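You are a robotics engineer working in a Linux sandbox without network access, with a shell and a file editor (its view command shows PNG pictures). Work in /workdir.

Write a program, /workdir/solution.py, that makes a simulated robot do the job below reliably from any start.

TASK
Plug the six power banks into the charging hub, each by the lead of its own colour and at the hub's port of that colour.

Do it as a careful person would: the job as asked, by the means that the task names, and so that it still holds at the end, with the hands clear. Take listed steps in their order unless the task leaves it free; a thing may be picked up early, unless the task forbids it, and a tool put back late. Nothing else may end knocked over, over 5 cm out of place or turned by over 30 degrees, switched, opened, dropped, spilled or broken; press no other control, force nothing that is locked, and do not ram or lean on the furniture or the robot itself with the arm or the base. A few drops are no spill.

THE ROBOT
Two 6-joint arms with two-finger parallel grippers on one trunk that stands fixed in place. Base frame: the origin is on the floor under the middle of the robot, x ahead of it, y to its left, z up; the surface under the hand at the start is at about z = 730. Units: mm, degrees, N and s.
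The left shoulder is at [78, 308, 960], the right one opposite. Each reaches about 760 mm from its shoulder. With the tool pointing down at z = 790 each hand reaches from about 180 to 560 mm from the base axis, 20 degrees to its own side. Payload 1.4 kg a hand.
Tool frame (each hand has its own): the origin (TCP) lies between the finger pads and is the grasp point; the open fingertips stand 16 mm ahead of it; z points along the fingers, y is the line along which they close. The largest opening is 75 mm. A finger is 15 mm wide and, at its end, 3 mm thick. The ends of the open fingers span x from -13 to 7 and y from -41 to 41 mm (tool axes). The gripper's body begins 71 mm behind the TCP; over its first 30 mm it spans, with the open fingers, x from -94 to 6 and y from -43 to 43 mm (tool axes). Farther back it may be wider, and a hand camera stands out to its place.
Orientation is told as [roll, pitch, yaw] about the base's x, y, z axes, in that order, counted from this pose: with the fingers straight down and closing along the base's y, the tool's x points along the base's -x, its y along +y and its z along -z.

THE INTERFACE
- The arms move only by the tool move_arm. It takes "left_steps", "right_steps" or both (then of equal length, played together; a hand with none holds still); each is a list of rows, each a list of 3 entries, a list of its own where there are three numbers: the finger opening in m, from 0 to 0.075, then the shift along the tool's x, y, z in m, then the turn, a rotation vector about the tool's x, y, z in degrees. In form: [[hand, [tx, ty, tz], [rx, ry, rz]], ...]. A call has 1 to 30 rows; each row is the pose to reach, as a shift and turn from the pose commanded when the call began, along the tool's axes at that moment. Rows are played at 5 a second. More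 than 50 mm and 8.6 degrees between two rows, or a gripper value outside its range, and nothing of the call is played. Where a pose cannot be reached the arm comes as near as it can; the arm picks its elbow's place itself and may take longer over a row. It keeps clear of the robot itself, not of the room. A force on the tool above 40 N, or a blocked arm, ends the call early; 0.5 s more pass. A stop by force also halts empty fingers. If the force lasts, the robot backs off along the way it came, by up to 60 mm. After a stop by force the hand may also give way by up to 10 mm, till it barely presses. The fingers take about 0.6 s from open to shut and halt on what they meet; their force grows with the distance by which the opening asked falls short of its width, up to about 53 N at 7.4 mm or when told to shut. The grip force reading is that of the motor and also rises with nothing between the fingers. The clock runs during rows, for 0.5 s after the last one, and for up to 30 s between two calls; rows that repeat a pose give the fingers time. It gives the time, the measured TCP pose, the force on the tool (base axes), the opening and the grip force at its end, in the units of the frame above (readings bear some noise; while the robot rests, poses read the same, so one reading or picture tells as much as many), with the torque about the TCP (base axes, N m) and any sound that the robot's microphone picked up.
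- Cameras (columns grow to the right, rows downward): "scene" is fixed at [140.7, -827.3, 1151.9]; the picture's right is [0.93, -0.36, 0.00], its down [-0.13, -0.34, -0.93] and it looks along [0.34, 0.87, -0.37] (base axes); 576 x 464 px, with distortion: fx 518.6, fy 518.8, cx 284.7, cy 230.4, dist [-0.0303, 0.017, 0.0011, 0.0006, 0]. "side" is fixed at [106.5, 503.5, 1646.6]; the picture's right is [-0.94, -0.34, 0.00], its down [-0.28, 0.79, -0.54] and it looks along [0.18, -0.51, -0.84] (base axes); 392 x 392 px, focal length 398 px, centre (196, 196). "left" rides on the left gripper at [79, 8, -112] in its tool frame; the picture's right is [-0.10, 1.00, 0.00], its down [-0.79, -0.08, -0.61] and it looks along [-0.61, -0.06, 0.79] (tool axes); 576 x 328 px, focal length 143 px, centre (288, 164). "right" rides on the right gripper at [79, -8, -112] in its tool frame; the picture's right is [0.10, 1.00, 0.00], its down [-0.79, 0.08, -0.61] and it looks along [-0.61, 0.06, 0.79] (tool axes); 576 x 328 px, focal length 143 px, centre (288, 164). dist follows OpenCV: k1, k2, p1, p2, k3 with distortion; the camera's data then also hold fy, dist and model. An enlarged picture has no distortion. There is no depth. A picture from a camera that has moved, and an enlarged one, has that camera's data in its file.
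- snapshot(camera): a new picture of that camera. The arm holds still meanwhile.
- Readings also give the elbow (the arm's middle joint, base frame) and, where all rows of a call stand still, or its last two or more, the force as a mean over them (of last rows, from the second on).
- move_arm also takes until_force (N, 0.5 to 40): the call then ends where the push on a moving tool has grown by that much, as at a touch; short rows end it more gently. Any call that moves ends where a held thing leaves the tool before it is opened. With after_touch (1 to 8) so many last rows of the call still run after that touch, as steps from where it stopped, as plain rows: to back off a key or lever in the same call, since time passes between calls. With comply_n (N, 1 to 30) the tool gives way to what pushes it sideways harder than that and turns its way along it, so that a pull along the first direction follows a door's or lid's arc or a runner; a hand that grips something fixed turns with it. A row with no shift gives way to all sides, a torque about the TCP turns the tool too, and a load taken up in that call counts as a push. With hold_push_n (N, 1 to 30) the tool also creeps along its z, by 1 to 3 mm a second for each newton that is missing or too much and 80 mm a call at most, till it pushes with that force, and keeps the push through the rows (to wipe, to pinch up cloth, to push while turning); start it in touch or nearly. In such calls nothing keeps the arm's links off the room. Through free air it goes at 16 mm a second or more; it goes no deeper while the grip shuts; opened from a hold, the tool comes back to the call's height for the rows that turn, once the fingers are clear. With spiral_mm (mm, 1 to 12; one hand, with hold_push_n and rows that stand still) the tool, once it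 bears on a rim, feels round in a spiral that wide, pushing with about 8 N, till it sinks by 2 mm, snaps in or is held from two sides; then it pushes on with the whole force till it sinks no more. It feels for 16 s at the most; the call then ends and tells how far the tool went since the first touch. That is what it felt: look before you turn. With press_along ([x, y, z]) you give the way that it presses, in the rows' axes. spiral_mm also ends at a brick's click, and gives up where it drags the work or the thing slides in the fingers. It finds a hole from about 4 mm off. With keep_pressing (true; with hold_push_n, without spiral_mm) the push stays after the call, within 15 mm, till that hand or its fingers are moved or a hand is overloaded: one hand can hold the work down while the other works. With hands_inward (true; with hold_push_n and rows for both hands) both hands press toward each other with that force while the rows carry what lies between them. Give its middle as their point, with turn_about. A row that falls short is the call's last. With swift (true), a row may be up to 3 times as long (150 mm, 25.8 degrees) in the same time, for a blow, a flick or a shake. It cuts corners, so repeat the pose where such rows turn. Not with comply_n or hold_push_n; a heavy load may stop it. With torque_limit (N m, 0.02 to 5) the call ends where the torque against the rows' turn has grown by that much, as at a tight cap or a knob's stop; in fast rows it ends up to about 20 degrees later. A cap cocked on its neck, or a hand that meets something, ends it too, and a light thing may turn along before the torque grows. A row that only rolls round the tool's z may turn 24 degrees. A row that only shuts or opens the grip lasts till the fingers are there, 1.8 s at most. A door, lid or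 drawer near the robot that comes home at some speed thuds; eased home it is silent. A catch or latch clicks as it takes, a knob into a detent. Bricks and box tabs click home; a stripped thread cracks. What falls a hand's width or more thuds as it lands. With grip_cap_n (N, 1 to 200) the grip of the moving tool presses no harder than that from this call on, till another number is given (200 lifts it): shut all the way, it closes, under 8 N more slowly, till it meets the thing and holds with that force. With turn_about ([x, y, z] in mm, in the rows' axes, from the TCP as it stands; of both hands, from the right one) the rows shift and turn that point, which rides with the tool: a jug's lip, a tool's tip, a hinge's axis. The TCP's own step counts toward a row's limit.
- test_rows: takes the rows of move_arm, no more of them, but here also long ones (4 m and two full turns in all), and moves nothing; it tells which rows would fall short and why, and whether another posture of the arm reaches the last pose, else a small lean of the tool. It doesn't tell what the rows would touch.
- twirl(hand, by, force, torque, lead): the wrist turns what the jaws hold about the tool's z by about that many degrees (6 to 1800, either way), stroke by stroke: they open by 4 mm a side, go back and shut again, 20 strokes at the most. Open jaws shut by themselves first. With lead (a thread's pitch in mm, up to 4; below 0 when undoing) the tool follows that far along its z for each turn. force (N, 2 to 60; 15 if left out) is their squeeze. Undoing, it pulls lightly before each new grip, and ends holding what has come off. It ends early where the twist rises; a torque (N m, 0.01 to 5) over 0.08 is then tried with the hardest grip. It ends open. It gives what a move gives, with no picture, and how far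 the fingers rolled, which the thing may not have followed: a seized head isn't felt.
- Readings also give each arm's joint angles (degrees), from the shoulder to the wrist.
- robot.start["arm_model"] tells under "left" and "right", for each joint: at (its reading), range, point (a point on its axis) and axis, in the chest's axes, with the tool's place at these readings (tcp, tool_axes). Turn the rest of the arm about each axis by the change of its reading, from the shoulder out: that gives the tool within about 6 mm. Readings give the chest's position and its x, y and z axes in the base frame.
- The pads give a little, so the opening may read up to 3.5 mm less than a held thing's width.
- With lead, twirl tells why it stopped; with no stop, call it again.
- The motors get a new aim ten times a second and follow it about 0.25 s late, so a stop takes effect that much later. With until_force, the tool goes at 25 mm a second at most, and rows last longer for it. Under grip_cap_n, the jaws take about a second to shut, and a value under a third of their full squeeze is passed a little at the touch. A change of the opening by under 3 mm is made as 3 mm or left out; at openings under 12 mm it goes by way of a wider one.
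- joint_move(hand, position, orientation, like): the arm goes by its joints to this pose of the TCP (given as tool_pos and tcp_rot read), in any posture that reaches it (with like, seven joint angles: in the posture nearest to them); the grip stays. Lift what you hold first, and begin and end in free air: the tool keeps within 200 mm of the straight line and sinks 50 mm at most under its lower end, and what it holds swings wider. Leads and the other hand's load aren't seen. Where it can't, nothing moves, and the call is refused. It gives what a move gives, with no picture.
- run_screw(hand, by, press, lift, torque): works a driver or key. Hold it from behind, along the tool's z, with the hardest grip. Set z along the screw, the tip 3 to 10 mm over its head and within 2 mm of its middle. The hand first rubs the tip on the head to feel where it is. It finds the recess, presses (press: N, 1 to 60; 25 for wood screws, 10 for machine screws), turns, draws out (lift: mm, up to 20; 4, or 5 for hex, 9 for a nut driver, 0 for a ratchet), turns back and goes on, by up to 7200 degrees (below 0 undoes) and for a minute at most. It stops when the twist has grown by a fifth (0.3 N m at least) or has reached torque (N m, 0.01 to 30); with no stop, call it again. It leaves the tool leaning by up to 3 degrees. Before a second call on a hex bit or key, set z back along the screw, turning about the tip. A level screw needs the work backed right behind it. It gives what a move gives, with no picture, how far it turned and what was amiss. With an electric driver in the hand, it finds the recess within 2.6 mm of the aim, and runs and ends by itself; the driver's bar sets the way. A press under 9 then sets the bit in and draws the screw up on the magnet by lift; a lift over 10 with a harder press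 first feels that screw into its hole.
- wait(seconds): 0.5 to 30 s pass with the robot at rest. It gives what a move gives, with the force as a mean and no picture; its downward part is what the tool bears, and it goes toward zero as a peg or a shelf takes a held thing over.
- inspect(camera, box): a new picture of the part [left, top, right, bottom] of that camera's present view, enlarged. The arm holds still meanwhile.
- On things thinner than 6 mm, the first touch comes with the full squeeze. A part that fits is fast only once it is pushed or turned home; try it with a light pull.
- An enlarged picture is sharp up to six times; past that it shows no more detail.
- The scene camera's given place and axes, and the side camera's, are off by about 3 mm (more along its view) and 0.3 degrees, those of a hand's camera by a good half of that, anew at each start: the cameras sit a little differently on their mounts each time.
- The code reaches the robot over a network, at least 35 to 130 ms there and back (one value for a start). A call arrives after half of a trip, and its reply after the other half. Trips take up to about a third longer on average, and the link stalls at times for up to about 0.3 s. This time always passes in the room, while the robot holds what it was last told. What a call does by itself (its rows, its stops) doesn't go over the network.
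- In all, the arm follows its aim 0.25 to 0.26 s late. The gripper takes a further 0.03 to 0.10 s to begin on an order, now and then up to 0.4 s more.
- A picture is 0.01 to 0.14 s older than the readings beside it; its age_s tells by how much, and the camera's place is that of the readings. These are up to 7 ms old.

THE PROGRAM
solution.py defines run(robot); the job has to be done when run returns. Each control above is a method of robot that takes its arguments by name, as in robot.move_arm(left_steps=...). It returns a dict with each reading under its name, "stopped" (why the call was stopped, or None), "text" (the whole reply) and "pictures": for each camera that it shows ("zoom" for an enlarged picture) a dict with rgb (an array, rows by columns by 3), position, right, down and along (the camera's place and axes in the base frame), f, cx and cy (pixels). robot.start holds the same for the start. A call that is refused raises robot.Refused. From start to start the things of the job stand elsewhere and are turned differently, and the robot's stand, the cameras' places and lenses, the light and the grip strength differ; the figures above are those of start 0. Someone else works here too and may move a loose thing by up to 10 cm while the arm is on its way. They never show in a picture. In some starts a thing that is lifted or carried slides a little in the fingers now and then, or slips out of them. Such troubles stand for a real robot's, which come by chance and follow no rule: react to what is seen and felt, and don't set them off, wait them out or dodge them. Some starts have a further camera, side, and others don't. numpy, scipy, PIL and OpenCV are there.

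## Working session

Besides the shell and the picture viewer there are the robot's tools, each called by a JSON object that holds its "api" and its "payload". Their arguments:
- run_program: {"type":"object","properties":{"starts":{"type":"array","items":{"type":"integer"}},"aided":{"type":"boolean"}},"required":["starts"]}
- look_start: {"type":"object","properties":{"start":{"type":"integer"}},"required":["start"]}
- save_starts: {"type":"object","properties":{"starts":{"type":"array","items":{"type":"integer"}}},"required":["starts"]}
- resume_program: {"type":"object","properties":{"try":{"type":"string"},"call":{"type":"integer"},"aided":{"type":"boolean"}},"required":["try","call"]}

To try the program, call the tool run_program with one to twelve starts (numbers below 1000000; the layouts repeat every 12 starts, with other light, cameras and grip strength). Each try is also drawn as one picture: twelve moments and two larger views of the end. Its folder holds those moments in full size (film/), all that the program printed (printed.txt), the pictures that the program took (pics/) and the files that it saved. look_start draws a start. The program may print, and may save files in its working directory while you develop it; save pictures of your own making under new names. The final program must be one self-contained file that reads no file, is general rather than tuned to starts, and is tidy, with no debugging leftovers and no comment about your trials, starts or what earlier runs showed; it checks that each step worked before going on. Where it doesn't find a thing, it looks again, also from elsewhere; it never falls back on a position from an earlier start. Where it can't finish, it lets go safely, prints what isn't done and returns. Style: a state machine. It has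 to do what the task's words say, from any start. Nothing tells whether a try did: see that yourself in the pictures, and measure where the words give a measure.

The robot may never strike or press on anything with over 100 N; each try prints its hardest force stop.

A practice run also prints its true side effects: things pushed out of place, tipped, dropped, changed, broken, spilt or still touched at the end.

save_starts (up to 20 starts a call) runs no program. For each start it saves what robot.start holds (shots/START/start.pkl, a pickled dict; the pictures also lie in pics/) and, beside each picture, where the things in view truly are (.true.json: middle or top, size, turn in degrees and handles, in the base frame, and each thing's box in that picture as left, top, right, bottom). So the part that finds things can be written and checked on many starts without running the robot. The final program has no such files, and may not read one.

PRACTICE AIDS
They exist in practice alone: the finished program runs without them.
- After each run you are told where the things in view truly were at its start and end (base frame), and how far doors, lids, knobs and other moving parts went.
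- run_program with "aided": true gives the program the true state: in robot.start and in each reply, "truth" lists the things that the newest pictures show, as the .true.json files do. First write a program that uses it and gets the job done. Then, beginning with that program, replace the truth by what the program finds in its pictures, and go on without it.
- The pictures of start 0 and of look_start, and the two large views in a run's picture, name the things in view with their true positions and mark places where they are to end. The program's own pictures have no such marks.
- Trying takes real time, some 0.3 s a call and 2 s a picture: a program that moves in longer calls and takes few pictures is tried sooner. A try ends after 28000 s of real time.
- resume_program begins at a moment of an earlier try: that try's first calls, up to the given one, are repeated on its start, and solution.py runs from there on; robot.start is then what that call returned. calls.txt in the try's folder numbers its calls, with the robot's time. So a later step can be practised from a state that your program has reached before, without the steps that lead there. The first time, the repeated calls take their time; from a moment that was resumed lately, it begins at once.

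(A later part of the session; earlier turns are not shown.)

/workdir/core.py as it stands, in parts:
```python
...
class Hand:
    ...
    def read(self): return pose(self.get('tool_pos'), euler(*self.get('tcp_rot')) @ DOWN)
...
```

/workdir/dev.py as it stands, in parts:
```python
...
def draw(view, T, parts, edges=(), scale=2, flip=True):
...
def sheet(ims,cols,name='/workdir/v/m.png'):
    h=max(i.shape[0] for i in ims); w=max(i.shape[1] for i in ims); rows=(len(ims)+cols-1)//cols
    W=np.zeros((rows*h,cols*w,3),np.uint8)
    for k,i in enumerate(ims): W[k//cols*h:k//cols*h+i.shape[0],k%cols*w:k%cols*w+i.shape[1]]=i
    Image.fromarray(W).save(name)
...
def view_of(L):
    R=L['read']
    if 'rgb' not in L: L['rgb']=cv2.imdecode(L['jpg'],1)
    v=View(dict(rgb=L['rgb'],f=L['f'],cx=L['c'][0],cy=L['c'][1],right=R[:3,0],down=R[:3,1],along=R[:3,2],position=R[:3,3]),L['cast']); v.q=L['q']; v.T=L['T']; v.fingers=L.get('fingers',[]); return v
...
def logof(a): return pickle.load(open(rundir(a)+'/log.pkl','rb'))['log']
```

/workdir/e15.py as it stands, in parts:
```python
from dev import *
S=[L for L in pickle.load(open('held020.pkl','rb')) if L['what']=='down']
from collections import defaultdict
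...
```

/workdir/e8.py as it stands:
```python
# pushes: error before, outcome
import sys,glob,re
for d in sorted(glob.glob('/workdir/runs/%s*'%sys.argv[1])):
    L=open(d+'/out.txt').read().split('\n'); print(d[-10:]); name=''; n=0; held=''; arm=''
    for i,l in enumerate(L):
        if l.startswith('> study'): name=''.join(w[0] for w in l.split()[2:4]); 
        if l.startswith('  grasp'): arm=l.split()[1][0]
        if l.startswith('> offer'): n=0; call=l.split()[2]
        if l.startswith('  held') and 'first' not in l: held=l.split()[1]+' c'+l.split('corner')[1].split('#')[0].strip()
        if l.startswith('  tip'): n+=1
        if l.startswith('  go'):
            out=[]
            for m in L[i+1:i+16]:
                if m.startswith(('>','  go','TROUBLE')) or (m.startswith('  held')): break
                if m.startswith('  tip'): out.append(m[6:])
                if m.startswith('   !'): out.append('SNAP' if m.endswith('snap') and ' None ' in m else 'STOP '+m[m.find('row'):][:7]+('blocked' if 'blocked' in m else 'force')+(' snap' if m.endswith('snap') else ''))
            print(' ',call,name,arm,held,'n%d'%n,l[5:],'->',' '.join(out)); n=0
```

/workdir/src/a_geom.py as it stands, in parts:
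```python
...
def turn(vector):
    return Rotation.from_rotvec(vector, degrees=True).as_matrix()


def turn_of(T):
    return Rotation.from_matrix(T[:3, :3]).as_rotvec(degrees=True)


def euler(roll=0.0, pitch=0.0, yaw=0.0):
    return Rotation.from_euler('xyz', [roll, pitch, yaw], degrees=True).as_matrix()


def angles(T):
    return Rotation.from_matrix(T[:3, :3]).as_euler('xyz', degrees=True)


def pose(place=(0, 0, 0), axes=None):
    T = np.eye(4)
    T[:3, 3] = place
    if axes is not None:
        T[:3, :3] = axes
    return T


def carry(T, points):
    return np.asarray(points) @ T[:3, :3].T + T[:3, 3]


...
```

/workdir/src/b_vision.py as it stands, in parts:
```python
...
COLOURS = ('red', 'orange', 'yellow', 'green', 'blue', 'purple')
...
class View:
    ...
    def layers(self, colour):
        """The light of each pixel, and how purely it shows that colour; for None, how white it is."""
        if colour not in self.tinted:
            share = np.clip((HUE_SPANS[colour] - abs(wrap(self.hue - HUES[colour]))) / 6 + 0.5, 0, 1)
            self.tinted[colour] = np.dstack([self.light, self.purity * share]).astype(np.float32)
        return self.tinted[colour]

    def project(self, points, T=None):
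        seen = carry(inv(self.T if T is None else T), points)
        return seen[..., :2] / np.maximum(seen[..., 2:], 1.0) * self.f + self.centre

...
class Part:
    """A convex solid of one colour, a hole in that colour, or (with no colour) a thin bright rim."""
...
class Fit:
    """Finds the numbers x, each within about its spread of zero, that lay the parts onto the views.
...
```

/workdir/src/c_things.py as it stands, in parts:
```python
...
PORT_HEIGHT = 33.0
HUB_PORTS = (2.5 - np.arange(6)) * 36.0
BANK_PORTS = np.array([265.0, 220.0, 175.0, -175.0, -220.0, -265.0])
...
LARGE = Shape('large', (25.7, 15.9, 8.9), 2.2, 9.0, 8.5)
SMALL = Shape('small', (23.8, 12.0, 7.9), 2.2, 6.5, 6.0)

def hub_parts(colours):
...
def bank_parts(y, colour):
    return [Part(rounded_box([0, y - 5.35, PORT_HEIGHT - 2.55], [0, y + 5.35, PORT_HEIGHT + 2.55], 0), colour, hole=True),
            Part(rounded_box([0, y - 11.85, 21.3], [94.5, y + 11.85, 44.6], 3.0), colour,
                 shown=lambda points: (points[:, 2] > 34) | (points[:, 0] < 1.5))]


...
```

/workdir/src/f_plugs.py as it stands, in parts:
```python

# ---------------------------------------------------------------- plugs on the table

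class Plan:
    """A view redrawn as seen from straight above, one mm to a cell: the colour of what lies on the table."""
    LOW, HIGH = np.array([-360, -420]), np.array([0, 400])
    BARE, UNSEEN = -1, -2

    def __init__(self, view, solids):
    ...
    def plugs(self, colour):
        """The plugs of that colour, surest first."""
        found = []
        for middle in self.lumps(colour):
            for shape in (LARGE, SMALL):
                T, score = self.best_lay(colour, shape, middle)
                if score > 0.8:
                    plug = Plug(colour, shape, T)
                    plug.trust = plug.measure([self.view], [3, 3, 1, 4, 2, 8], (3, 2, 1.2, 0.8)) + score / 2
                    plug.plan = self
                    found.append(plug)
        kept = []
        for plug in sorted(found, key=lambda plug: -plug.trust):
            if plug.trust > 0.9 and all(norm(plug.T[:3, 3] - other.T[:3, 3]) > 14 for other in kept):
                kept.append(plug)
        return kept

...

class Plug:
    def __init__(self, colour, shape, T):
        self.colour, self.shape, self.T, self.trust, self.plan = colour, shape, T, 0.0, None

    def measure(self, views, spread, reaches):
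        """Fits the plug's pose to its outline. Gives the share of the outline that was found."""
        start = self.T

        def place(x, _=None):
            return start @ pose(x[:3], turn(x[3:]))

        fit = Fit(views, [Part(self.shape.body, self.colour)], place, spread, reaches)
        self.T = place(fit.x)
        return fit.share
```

```bash
cd /workdir && sed -i "s/SMALL = Shape('small', (23.8, 12.0, 7.9)/SMALL = Shape('small', (23.8, 12.35, 8.0)/" src/c_things.py
for n in 0 1 2 3; do grep -B11 "does not come in line" runs/020_start$n/out.txt | grep -o -E "\[.*\] #[0-9]+" | tr '\n' ' '; echo; done
```

```text
[0.3 -0.1 0.0] [-0.2 -1.0 -0.8] gap 14.7 corner [2.4 1.4 0.6] #83 [0.9 3.2 4.0] #84 [2.8 -0.1 1.6] #85 [1.0 -0.1 2.6] #86 [0.7 -0.1 2.7] #87 [0.7 -0.1 2.8] #88 [0.4 -0.2 2.8] #89 [0.4 0.2 2.9] #90 [0.5 0.1 2.7] #91 [0.5 0.1 2.6] #92 [0.7 -0.1 2.4] #93 [-0.5 0.4 0.4] [-0.1 -0.6 0.3] gap 14.7 corner [8.2 1.6 -0.5] #137 [-0.5 3.3 2.2] #138 [0.9 0.9 1.1] #139 [0.8 0.5 1.2] #140 [0.7 0.3 1.4] #141 [0.7 0.3 1.5] #142 [0.4 0.2 1.3] #143 [0.4 0.3 1.5] #144 [0.4 0.4 1.5] #145 [0.4 0.2 1.6] #146 [0.3 0.1 1.5] #147 
[-3.2 0.6 1.4] [-0.6 11.2 -1.5] gap 11.2 corner [10.2 0.5 -3.0] #90 [-4.0 -2.6 -5.0] #91 [-3.6 -0.0 -1.9] #92 [0.1 1.7 4.2] #93 [-0.3 2.0 0.9] #94 [-0.0 1.9 0.1] #95 [0.6 0.2 2.5] #96 [0.9 -0.6 3.2] #97 [0.7 -0.3 3.1] #98 [0.6 -0.5 3.0] #99 [0.5 -0.3 3.4] #100 [-0.3 0.1 -1.9] [-0.4 -12.8 0.3] gap 14.7 corner [6.8 0.5 3.0] #265 [-0.2 -4.2 6.2] #266 [1.9 -1.1 3.2] #267 [0.6 -1.1 4.3] #268 [0.7 -1.0 4.5] #269 [0.3 -0.7 4.7] #270 [0.5 -0.8 4.6] #271 [0.5 -0.9 4.6] #272 [0.3 -0.7 4.6] #273 [0.5 -0.8 4.5] #274 [0.5 -0.6 4.7] #275 
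[1.2 0.1 -1.2] [0.3 -2.4 1.1] gap 14.8 corner [3.9 -0.2 2.0] #260 [1.2 5.5 7.9] #261 [1.1 -2.7 0.4] #262 [0.0 -4.9 -3.2] #263 [0.4 -3.2 -3.1] #264 [0.6 -1.7 -0.4] #265 [1.0 1.4 0.9] #266 [1.3 1.1 1.1] #267 [1.2 1.1 1.4] #268 [0.6 1.1 1.4] #269 [0.7 1.0 1.5] #270 
```

```bash
cd /workdir && cat > e16.py <<'EOF'
# e16.py RUN:idx ... full pictures, rotated, with plug outline and port mark
from dev import *
ims=[]; C={}
for a in sys.argv[1:]:
    r,i=a.split(':')
    if r not in C: C={r:logof(r)}
    L=C[r][int(i)]; v=view_of(L); v.rgb=(255*(v.rgb/255.)**.7).astype(np.uint8)
    if 'plug' in L:
        shape=SMALL if L.get('shape')=='small' else LARGE
        im=draw(v,L['plug'],[Part(shape.body,2)],(),1,True).copy()
    else: im=v.rgb[::-1,::-1].copy()
    cv2.putText(im,a[4:]+' '+L['tag'],(2,14),0,.5,(255,255,255)); ims.append(im)
sheet(ims,3 if len(ims)>4 else 2)
EOF
python e16.py 020_start0:92 020_start0:146 020_start1:99 020_start1:274 020_start2:269 020_start0:379
```

```text
(no output)
```

View /workdir/v/m.png

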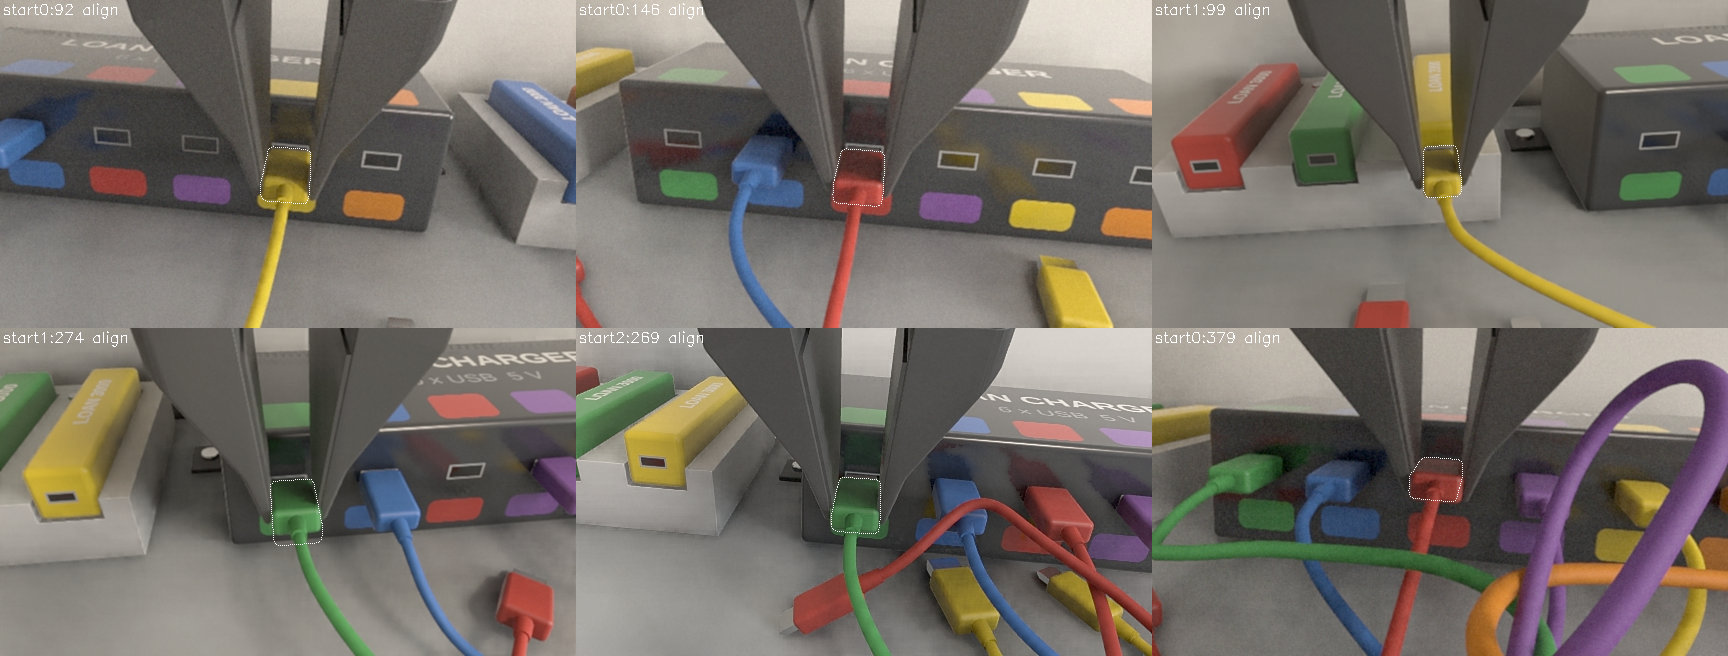

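```bash
cd /workdir && cat > e17.py <<'EOF'
# e17.py RUN:idx ... zoom on the tip: plug outline white, port rim cyan corners
from dev import *
ims=[]; C={}
for a in sys.argv[1:]:
    r,i=a.split(':')
    if r not in C: C={r:logof(r)}
    L=C[r][int(i)]; v=view_of(L); v.rgb=(255*(v.rgb/255.)**.6).astype(np.uint8)
    shape=SMALL if L.get('shape')=='small' else LARGE; tip=carry(L['plug'],shape.tip)
    ports=np.r_[HUB_PORTS,BANK_PORTS]; y=ports[abs(ports-tip[1]).argmin()]
    s=int(round(14*norm(L['plug'][:3,3]-v.T[:3,3])/v.f)); im=draw(v,L['plug'],[Part(shape.body,2)],(),s,False).copy()
    w,h=(6.93,3.27) if shape is LARGE else (5.35,2.55)
    for p in v.project(np.array([[0,y+u*w,PORT_HEIGHT+k*h] for u in(-1,1) for k in (-1,1)])): cv2.circle(im,tuple(((p+.5)*s).astype(int)),2,(0,255,255),-1)
    u=(v.project([0,y,PORT_HEIGHT-5])*s).astype(int)
    im=np.pad(im,((230,400),(160,400),(0,0)))[u[1]:u[1]+380,u[0]:u[0]+320][::-1,::-1].copy()
    cv2.putText(im,a[4:]+' '+str((tip-[0,y,PORT_HEIGHT]).round(1)),(2,14),0,.5,(255,255,255)); ims.append(im)
sheet(ims,5)
EOF
grep -A12 "#25$" runs/020_start0/out.txt | cut -c1-100; python e17.py 020_start0:84 020_start0:85 020_start0:86 020_start0:92 020_start0:139 020_start0:146 020_start0:338 020_start0:340 020_start0:341 020_start0:342
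```

```text
  held 0.57 [-0.6 -1.4 0.2] [-0.2 -0.1 0.3] gap 14.7 corner [6.2 1.5 -0.1] #25
> offer  @60 79s
  held 0.73 [-0.1 -0.1 0.5] [0.2 0.1 -0.3] gap 14.7 corner [6.3 1.5 -0.6] #27
  tip [-0.4 -0.5 1.2] #28
  tip [0.6 -0.0 0.7] #29
  tip [-0.4 1.1 -2.1] #30
  tip [0.9 0.1 0.7] #31
  go [0.7 0.1 0.8]
   ! 97.5 None snap
  tip [8.3 0.1 0.5] #32
  F 22
> study blue small plug @77 103s
  study [-40.7 97.5 4.0] [0.1 0.1 -25.8] 1.45 #34
```

View /workdir/v/m.png

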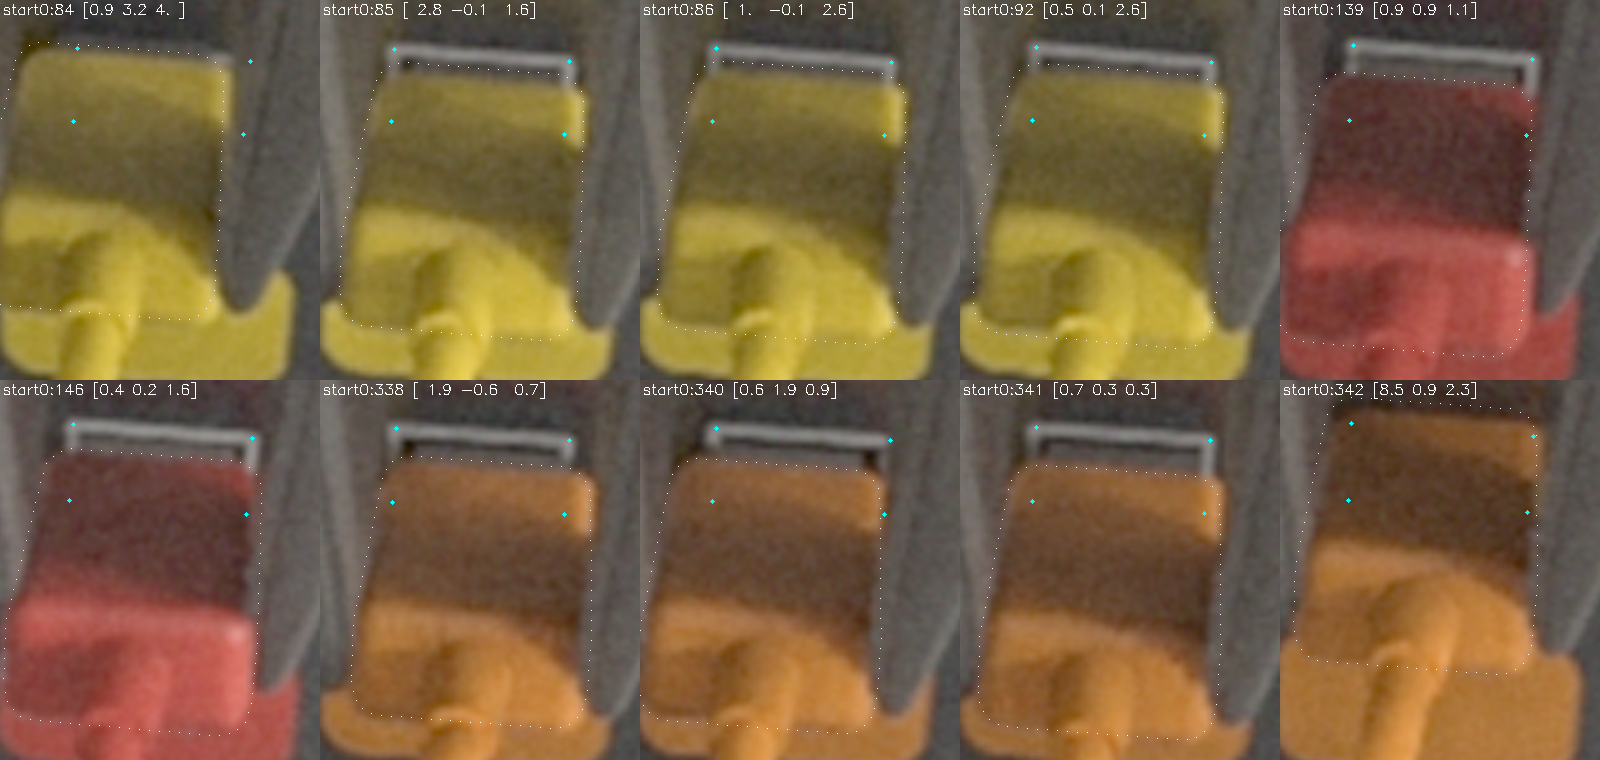

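```bash
cd /workdir && python e8.py 020 | cut -c1-190; grep -n "slid\|slip\|moved" runs/020_start*/printed.txt | head; ls runs/020_start0; head -c 1500 runs/020_start0/calls.txt
```

```text
020_start0
  @60 bl r 0.73 c[6.3 1.5 -0.6] n4 [0.7 0.1 0.8] -> SNAP [8.3 0.1 0.5] #32
  @90 bs r 0.52 c[3.8 1.2 -0.0] n2 [0.4 -0.1 -0.7] -> STOP row 11 blocked
  @138 bs r 0.49 c[6.9 1.2 -1.7] n5 [0.3 -0.4 0.6] -> STOP row 11 blocked snap
  @400 yl r 0.50 c[7.0 1.3 -0.4] n2 [0.4 0.7 0.7] -> STOP row 12 blocked snap
  @455 pl r 0.52 c[2.7 1.3 2.3] n6 [0.4 0.2 0.9] -> SNAP [8.7 0.6 0.8] #198
  @570 ps r 0.50 c[12.3 2.2 -3.6] n3 [0.2 0.2 -0.3] -> [0.1 -0.0 -0.4] #244
  @570 ps r 0.57 c[12.3 1.7 -2.4] n5 [0.5 -0.7 0.3] -> [0.5 -0.9 -0.0] #250
  @625 gl r 0.60 c[3.7 1.6 1.9] n3 [0.7 0.2 0.6] -> SNAP [9.3 0.2 0.3] #270
  @672 gs l 0.61 c[7.5 2.1 -0.2] n5 [-0.1 0.2 0.2] -> SNAP [7.2 -0.8 3.9] #289
  @732 ys r 0.53 c[5.0 1.2 -0.8] n4 [0.1 0.4 0.6] -> SNAP [7.0 0.2 2.8] #315
  @792 ol r 0.68 c[2.2 1.6 1.0] n5 [0.6 0.3 0.4] -> SNAP [8.5 0.9 2.3] #342
  @827 os r 0.53 c[7.9 1.2 -0.1] n4 [-0.0 -0.3 0.8] -> SNAP [7.8 0.7 3.5] #355
020_start1
  @40 bl l 0.67 c[8.6 0.2 -1.4] n3 [0.3 0.3 0.7] -> SNAP [8.6 -0.3 0.6] #23
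  @87 bs r 0.53 c[2.3 0.2 -1.7] n4 [0.3 0.7 -0.7] -> [0.5 0.2 -0.5] #42
  @87 bs r 0.61 c[5.1 0.1 -3.0] n4 [0.3 -0.4 0.3] -> [0.5 -0.4 0.2] #47
  @87 bs r 0.57 c[5.6 0.7 -3.0] n4 [0.0 -0.2 -0.0] -> SNAP [6.4 0.2 2.4] #52
  @140 yl l 0.65 c[7.6 -0.1 -1.3] n2 [0.2 0.4 0.8] -> SNAP [8.5 0.2 0.9] #66
  @166 ys l 0.53 c[10.5 0.7 -4.3] n3 [-0.1 0.1 0.7] -> STOP row 11 blocked
  @321 rs l 0.54 c[7.1 -0.1 -2.7] n6 [0.2 -0.7 -0.0] -> STOP row 11 blocked
  @360 ps r 0.50 c[5.8 0.7 -2.0] n3 [0.6 0.1 0.1] -> SNAP [8.1 1.2 2.7] #158
  @389 pl r 0.51 c[5.7 0.7 -0.9] n3 [0.9 0.9 0.8] -> SNAP [8.8 0.3 1.0] #170
  @424 ol l 0.48 c[5.0 -0.0 -1.6] n5 [1.1 -0.4 0.8] -> SNAP [8.3 -0.3 0.3] #187
  @546 rs l 0.47 c[12.2 0.2 -2.7] n2 [0.2 -0.6 0.6] -> STOP row 11 blocked snap
  @692 gl l 0.88 c[8.5 0.4 0.2] n5 [0.4 -0.4 -0.4] -> [0.6 -0.6 -0.4] #292
  @692 gl l 0.85 c[11.8 0.0 0.2] n8 [0.3 -0.6 0.7] -> [0.4 -0.6 0.5] #301
  @692 gl l 0.82 c[11.2 0.1 -0.1] n8 [0.3 -0.3 0.3] -> [0.4 -0.6 -0.9] #310
  @692 gl l 0.88 c[11.7 -0.2 -0.2] n6 [0.2 0.3 -0.4] -> [0.5 0.4 -2.1] #317
  @692 gl l 0.79 c[12.1 -0.2 -0.1] n6 [0.3 0.6 -0.4] -> [0.3 -0.6 -0.9] #324
  @692 gl l 0.82 c[11.2 -0.2 -0.0] n7 [0.1 -0.3 1.0] -> [0.3 0.2 0.1] #332
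  @819 rl l 0.79 c[15.2 0.1 0.5] n4 [0.5 0.7 -0.6] -> [0.5 1.1 -1.7] #357
  @819 rl l 0.73 c[16.1 0.4 0.7] n4 [0.3 -0.8 0.0] -> [0.6 -0.3 -0.7] #362
  @819 rl l 0.67 c[17.4 0.5 0.9] n5 [0.3 0.0 -0.5] -> [0.4 -0.1 0.1] #368
  @819 rl l 0.82 c[16.1 0.2 0.7] n5 [0.3 -0.8 0.9] -> [0.4 -1.0 -1.9] #374
  @819 rl l 0.73 c[17.7 0.1 0.8] n3 [0.3 0.4 -0.0] -> [0.4 -0.5 -1.1] #378
  @819 rl l 0.76 c[16.4 0.3 0.6] n5 [0.4 -0.1 -0.8] -> [0.0 0.9 -1.3] #384
020_start2
  @40 ps r 0.49 c[4.2 -0.3 -1.7] n3 [0.1 0.4 -0.0] -> STOP row 11 blocked
  @75 ol r 0.56 c[9.7 -0.5 -0.0] n8 [0.4 1.1 1.1] -> STOP row 11 blocked snap
  @142 pl r 0.60 c[7.4 -0.8 -0.5] n2 [0.2 0.5 0.7] -> SNAP [8.1 0.6 0.7] #65
  @288 bl l 0.74 c[11.0 0.9 -2.9] n2 [0.3 0.3 0.0] -> SNAP [8.9 -0.7 0.6] #125
  @320 bs r 0.54 c[8.6 -0.5 -3.1] n6 [0.1 0.2 -0.7] -> [0.4 0.3 -1.1] #142
  @320 bs r 0.53 c[5.6 -0.7 -0.8] n5 [-0.0 0.4 0.8] -> SNAP [7.0 1.6 3.3] #148
  @393 rs l 0.57 c[7.2 0.5 -3.7] n2 [0.1 -0.4 0.5] -> SNAP [6.9 -1.8 3.1] #172
  @421 rl l 0.52 c[4.9 0.6 -1.9] n2 [0.3 0.3 0.5] -> SNAP [8.7 -0.2 0.6] #184
  @562 ps r 0.58 c[11.8 -0.3 -2.3] n7 [0.4 0.5 0.1] -> STOP row 12 blocked
  @661 os r 0.46 c[12.2 -1.0 -1.6] n8 [0.2 0.8 0.1] -> STOP row 10 blocked snap
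  @727 gl l 0.88 c[12.1 1.0 2.3] n6 [0.3 -0.0 -0.9] -> [0.5 -0.4 -1.1] #319
  @727 gl l 0.88 c[16.0 0.3 2.7] n7 [0.4 -0.4 0.6] -> [0.3 -0.9 -0.7] #327
  @727 gl l 0.85 c[16.0 0.4 2.8] n5 [0.3 0.2 0.1] -> [0.1 0.3 0.3] #333
  @727 gl l 0.82 c[16.1 0.6 2.9] n5 [0.3 0.1 0.6] -> [0.4 -0.4 -2.1] #339
  @727 gl l 0.79 c[16.0 0.6 2.4] n3 [0.3 0.7 -0.8] -> [0.5 -0.2 -1.7] #343
  @727 gl l 0.79 c[16.0 0.6 2.6] n5 [0.2 -0.2 -0.8] -> [0.2 1.1 -0.7] #349
020_start3
  @37 bl l 0.53 c[5.4 -1.5 -2.1] n2 [0.3 0.5 0.6] -> SNAP [8.2 -0.0 0.8] #21
  @80 bs r 0.41 c[6.6 -1.3 -0.9] n6 [0.2 0.1 -0.2] -> [0.3 0.3 -0.2] #40
  @80 bs r 0.53 c[4.0 -1.5 1.4] n3 [0.3 0.4 -0.3] -> STOP row 11 blocked
  @236 bs r 0.43 c[12.5 -0.6 1.2] n4 [0.2 -0.2 0.8] -> [-0.0 0.1 0.8] #96
  @278 rs l 0.52 c[7.2 -1.0 -4.9] n3 [0.5 0.2 0.4] -> STOP row 11 blocked
  @314 yl l 0.56 c[8.5 -1.4 -2.5] n4 [0.5 0.3 0.6] -> SNAP [9.0 -1.0 0.5] #130
  @439 gl l 0.52 c[10.7 -1.5 0.4] n5 [0.2 -0.4 0.2] -> [0.3 -0.7 -0.1] #177
  @439 gl l 0.52 c[12.1 -1.5 0.4] n4 [0.5 -0.8 -0.9] -> [0.3 -1.0 -1.5] #182
  @439 gl l 0.48 c[12.6 -1.7 0.1] n7 [0.3 -1.0 0.7] -> [0.3 -1.2 1.5] #190
  @439 gl l 0.58 c[12.9 -1.5 0.2] n6 [0.4 -0.5 0.8] -> [0.3 -0.8 -0.7] #197
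  @439 gl l 0.48 c[12.6 -1.7 -0.0] n7 [0.3 0.3 0.6] -> [0.1 -0.8 -0.1] #205
  @439 gl l 0.55 c[13.6 -1.7 0.3] n5 [0.2 0.7 -0.6] -> [0.2 1.3 -0.9] #211
  @567 rs l 0.46 c[2.8 -1.1 0.0] n3 [0.3 0.0 0.9] -> SNAP [7.8 -0.1 5.2] #240
  @611 rl l 0.55 c[0.8 -1.3 -2.9] n2 [0.4 0.7 -0.0] -> SNAP [9.3 0.3 0.5] #255
  @669 pl l 0.51 c[17.5 -0.3 1.4] n4 [0.2 0.7 -0.6] -> [0.3 0.5 -0.6] #280
  @669 pl l 0.53 c[14.4 -0.1 0.7] n4 [0.5 0.1 0.4] -> [0.4 0.2 0.6] #285
  @669 pl l 0.57 c[15.3 -0.3 0.9] n4 [0.1 -0.3 0.0] -> [0.5 -0.3 0.9] #290
  @669 pl l 0.57 c[17.0 -0.1 1.0] n5 [0.2 0.8 0.6] -> [0.5 0.8 -1.1] #296
  @669 pl l 0.60 c[17.6 -0.2 1.3] n4 [0.1 0.2 -0.8] -> [0.3 -1.0 -1.1] #301
  @669 pl l 0.63 c[16.2 -0.2 1.2] n5 [0.3 0.6 -0.7] -> [0.5 1.7 -1.1] #307
  @779 ol r 0.60 c[8.3 -1.1 0.3] n7 [0.4 0.7 0.8] -> SNAP [8.5 0.1 1.0] #337
  @836 os r 0.58 c[0.5 -2.2 -0.6] n2 [0.5 -0.0 0.5] -> SNAP [7.9 0.8 4.8] #354
calls.txt
check.pkl
film
film.png
log.pkl
out.txt
pics
printed.txt
solution.py
1 1.2 s move_arm
2 3.3 s move_arm
3 3.4 s inspect
4 5.6 s move_arm
5 5.7 s inspect
6 7.5 s move_arm
7 7.6 s inspect
8 10.0 s move_arm
9 10.2 s inspect
10 12.0 s move_arm
11 12.1 s inspect
12 13.8 s move_arm
13 17.5 s move_arm
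14 17.6 s inspect
15 19.6 s move_arm
16 19.7 s inspect
17 22.2 s move_arm
18 22.3 s inspect
19 24.2 s move_arm
20 24.4 s inspect
21 26.4 s move_arm
22 26.6 s inspect
23 28.4 s move_arm
24 28.5 s inspect
25 31.7 s move_arm
26 33.2 s move_arm
27 33.4 s inspect
28 36.8 s move_arm
29 36.9 s inspect
30 37.5 s inspect
31 40.0 s move_arm
32 43.7 s move_arm
33 43.8 s inspect
34 44.2 s inspect
35 46.1 s move_arm
36 48.0 s move_arm
37 48.2 s inspect
38 49.8 s move_arm
39 51.6 s move_arm
40 53.3 s move_arm
41 55.2 s move_arm
42 55.4 s inspect
43 57.3 s move_arm
44 57.4 s inspect
45 60.6 s move_arm
46 62.0 s move_arm
47 62.2 s inspect
48 65.5 s move_arm
49 65.7 s inspect
50 66.2 s inspect
51 68.8 s move_arm
52 68.9 s inspect
53 69.3 s inspect
54 71.2 s move_arm
55 73.1 s move_arm
56 75.0 s move_arm
57 75.1 s inspect
58 76.9 s move_arm
59 78.8 s move_arm
60 78.9 s inspect
61 80.0 s move_arm
62 81.7 s move_arm
63 81.9 s inspect
64 82.2 s inspect
65 84.4 s move_arm
66 84.5 s inspect
67 87.4 s move_arm
68 87.6 s inspect
69 90.4 s move_arm
70 90.5 s inspect
71 93.4 s move_arm
72 93.5 s inspect
73 97.5 s move_arm
74 97.7 s inspect
75 99.0 s move_arm
76 100.8 s move_arm
77 102.6 s move_arm
78 104.5 s move_arm
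79 104.6 s inspect
80 105.0 s inspect
81 107.7 s move_arm
82 107
```

```bash
cd /workdir && cat > e18.py <<'EOF'
# offsets of each bank in registered views
from dev import *
hub=[3,4,0,5,2,1]; banks={0:265,3:220,2:175,4:-175,1:-220,5:-265}
parts=hub_parts(hub)+[p for c,y in banks.items() for p in bank_parts(y,c)]
for n in (0,2):
  D=logof('020_start%d'%n)
  for i,L in enumerate(D):
    if L['tag'] in('offer',) and L.get('reg') is not None and abs(L['T'][1,3])>150:
        v=view_of(L); L.pop('rgb'); T0=v.T
        f=Fit([v],parts,lambda x,_:pose(x[:3],turn(x[3:])),[3,3,3,1,1,1],(3,1.5,.7)); G=pose(f.x[:3],turn(f.x[3:]))
        out=[]
        for c,y in banks.items():
            g=Fit([v],bank_parts(y,c),lambda x,_:G@pose([0,x[0],x[1]]),[1,1],(1.5,1,.6))
            if g.matched>25: out.append('%s%d[%.2f %.2f]'%(COLOURS[c][0],g.matched,*g.x))
        print(n,i,int(T0[1,3]),f.matched,' '.join(out))
EOF
python e18.py
```

```text
0 39 -178 336 b26[-0.61 -0.23] o34[0.06 1.03] p38[0.48 0.38]
0 56 -173 288 o29[-0.08 0.74] p31[0.14 0.07]
0 114 -271 104 b50[0.90 -0.30] o36[0.06 -0.09]
0 225 -275 143 o27[0.29 -0.04]
0 239 -278 164 b27[-0.05 0.30]
0 282 222 160 y27[0.12 0.35]
0 309 169 273 r41[-0.08 0.14] y33[-0.14 -0.32]
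0 349 -222 203 p32[-0.03 -0.03]
2 18 -272 191 b47[0.04 0.13]
2 72 -268 156 b47[0.14 0.05] o34[-0.08 0.12]
2 96 -274 167 b58[0.29 0.06] o30[-0.15 0.38]
2 134 -178 289 o26[-0.03 0.31] p34[0.16 0.14]
2 168 265 129 y45[-0.18 0.21]
2 241 -273 147 b38[0.16 -0.10]
2 282 -223 254 o29[-0.10 -0.14] p52[0.00 -0.00]
```

```bash
cd /workdir && python - <<'EOF'
s=open('src/f_plugs.py').read()
i=s.index('class Plug:')
s=s[:i]+'''class Plug:
    def __init__(self, colour, shape, T):
        self.colour, self.shape, self.T, self.trust, self.plan = colour, shape, T, 0.0, None

    def fit(self, view, start, known, spread, reaches, faint):
        """Fits a pose to the plug's outline, hardly moving it along the unit vector known.

        Gives the pose, and the share of the outline that was found.
        """
        def place(x, _=None):
            return pose(x[:3] - 0.9 * known * (known @ x[:3])) @ start @ pose(axes=turn(x[3:]))

        fit = Fit([view], [Part(self.shape.body, self.colour, faint=faint)], place, spread, reaches)
        return place(fit.x), fit.share

    def contrast(self, view, T):
        """How much more of the plug's colour lies inside its outline than just outside."""
        tint = np.clip((view.layers(self.colour)[..., 3] - 0.04) / 0.08, 0, 1)
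        corners = np.clip(view.project(carry(T, self.shape.body)), -2e3, 2e3).astype(np.int32)
        inside = cv2.fillConvexPoly(np.zeros(tint.shape, np.uint8), cv2.convexHull(corners), 1)
        size = 2 * round(2 * view.f / norm(T[:3, 3] - view.T[:3, 3])) + 1
        return cv2.mean(tint, inside)[0] - cv2.mean(tint, cv2.dilate(inside, np.ones((size, size))) - inside)[0]

    def search(self, view, shifts, pitches, distance_known=False):
        """Measures the pose in a near view, trying it shifted and pitched. Gives the share of the outline found."""
        ray = self.T[:3, 3] - view.T[:3, 3]
        found = []
        for shift, pitch in product(shifts, pitches):
            T, share = self.fit(view, self.T @ pose(shift, euler(pitch=pitch)), distance_known * ray / norm(ray),
                                [4, 4, 4, 2, 5, 3], (4, 2.5, 1.5, 0.8, 0.5), faint=0.09)
            change = norm(T[:3, 3] - self.T[:3, 3]) + norm(turn_of(T @ inv(self.T))) / 2
            found.append((share + self.contrast(view, T) - change / 80, share, T))
        _, share, T = max(found, key=lambda each: each[0])
        if share >= SHOWN:
            self.T = T
        return share
'''
s=s.replace("""                    plug.trust = plug.measure([self.view], [3, 3, 1, 4, 2, 8], (3, 2, 1.2, 0.8)) + score / 2
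                    plug.plan = self
""","""                    plug.T, share = plug.fit(self.view, T, UP, [3, 3, 6, 4, 3, 8], (3, 2, 1.2, 0.8), faint=0.25)
                    plug.trust, plug.plan = share + score / 2, self
""")
s=s.replace("""# ---------------------------------------------------------------- plugs on the table

""","""# ---------------------------------------------------------------- plugs on the table

UP = np.array([0, 0, 1.0])
SHOWN = 0.4  # the share of its outline by which a plug counts as seen


""")
open('src/f_plugs.py','w').write(s)
s=open('src/a_geom.py').read()
s="from itertools import product\n\n"+s
open('src/a_geom.py','w').write(s)
EOF
cat > e19.py <<'EOF'
from dev import *
S=[L for L in pickle.load(open('held020.pkl','rb')) if L['what']==sys.argv[1] and L['tag'] in sys.argv[2].split(',')]
R=[]
for L in S:
    v=view_of(L); shape=SMALL if L['shape']=='small' else LARGE; c=L['colour']; p=Plug(c,shape,L['plug'])
    sh=p.search(v,[(0,0,0),(0,0,3)],(0,9)); far=''
    if sh<.55:
        s2=p.search(v,[(x,y,0) for x in range(-16,17,8) for y in range(-12,13,6)],(0,)); far=' far %.2f'%s2
    R.append((sh,L,v,p,far))
R.sort(key=lambda r:r[0]); ims=[]
print(np.round([r[0] for r in R],2))
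for sh,L,v,p,far in R[:32]:
    T=p.T; v.rgb=(255*(v.rgb/255.)**.7).astype(np.uint8); im=draw(v,T,[Part(p.shape.body,0)],(),1,False); u=np.maximum(v.project(T[:3,3]).astype(int),0)
    im=np.pad(im,((90,400),(80,400),(0,0)))[u[1]:u[1]+180,u[0]:u[0]+160][::-1,::-1].copy(); cv2.putText(im,L['name']+' %.2f'%sh+far,(2,12),0,.4,(255,255,255)); cv2.putText(im,'z%.1f p%.0f c%.2f'%(T[2,3]-p.shape.half[2],angles(T)[1],p.contrast(v,T)),(2,174),0,.4,(255,255,255)); ims.append(im)
sheet(ims,8)
print('z',np.round(sorted(r[3].T[2,3]-r[3].shape.half[2] for r in R),1))
EOF
time python e19.py hover hover
```

```text
[0.11 0.24 0.26 0.36 0.67 0.69 0.7  0.73 0.74 0.76 0.77 0.77 0.77 0.78 0.78 0.78 0.79 0.8  0.83 0.83 0.83 0.84 0.84 0.84 0.84 0.84 0.84 0.85 0.85 0.86 0.86 0.86 0.86
 0.86 0.86 0.88 0.88 0.88 0.88 0.88 0.88 0.88 0.88 0.88 0.88 0.88 0.88 0.88 0.88 0.88 0.89 0.9  0.9  0.9  0.9  0.9  0.9  0.9  0.9  0.9  0.9  0.9  0.9  0.9  0.9  0.9
 0.9  0.9  0.9  0.9  0.9  0.91 0.91 0.91 0.91 0.91 0.91 0.91 0.91 0.91 0.91 0.92 0.92 0.92 0.92 0.92 0.92 0.92 0.92 0.93]
z [-3.6 -3.2 -1.8 -1.8 -1.6 -1.2 -0.9 -0.3 -0.1  0.2  0.2  0.7  0.7  0.9  1.   1.   1.   1.1  1.2  1.3  1.4  1.5  1.5  1.5  1.5  1.6  1.7  1.7  1.7  1.9  1.9  1.9  2.
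  2.   2.   2.1  2.1  2.1  2.2  2.2  2.2  2.2  2.2  2.2  2.2  2.4  2.4  2.4  2.4  2.5  2.5  2.5  2.5  2.5  2.6  2.6  2.6  2.7  2.8  2.8  2.9  2.9  2.9  2.9  2.9  3.1
  3.1  3.1  3.2  3.3  3.4  3.4  3.6  3.7  3.7  3.7  3.8  3.9  4.   4.   4.1  4.1  4.1  4.2  4.3  4.3  4.6  4.8  5.8 28.6]
real	0m6.281s
user	0m5.858s
sys	0m0.594s
```

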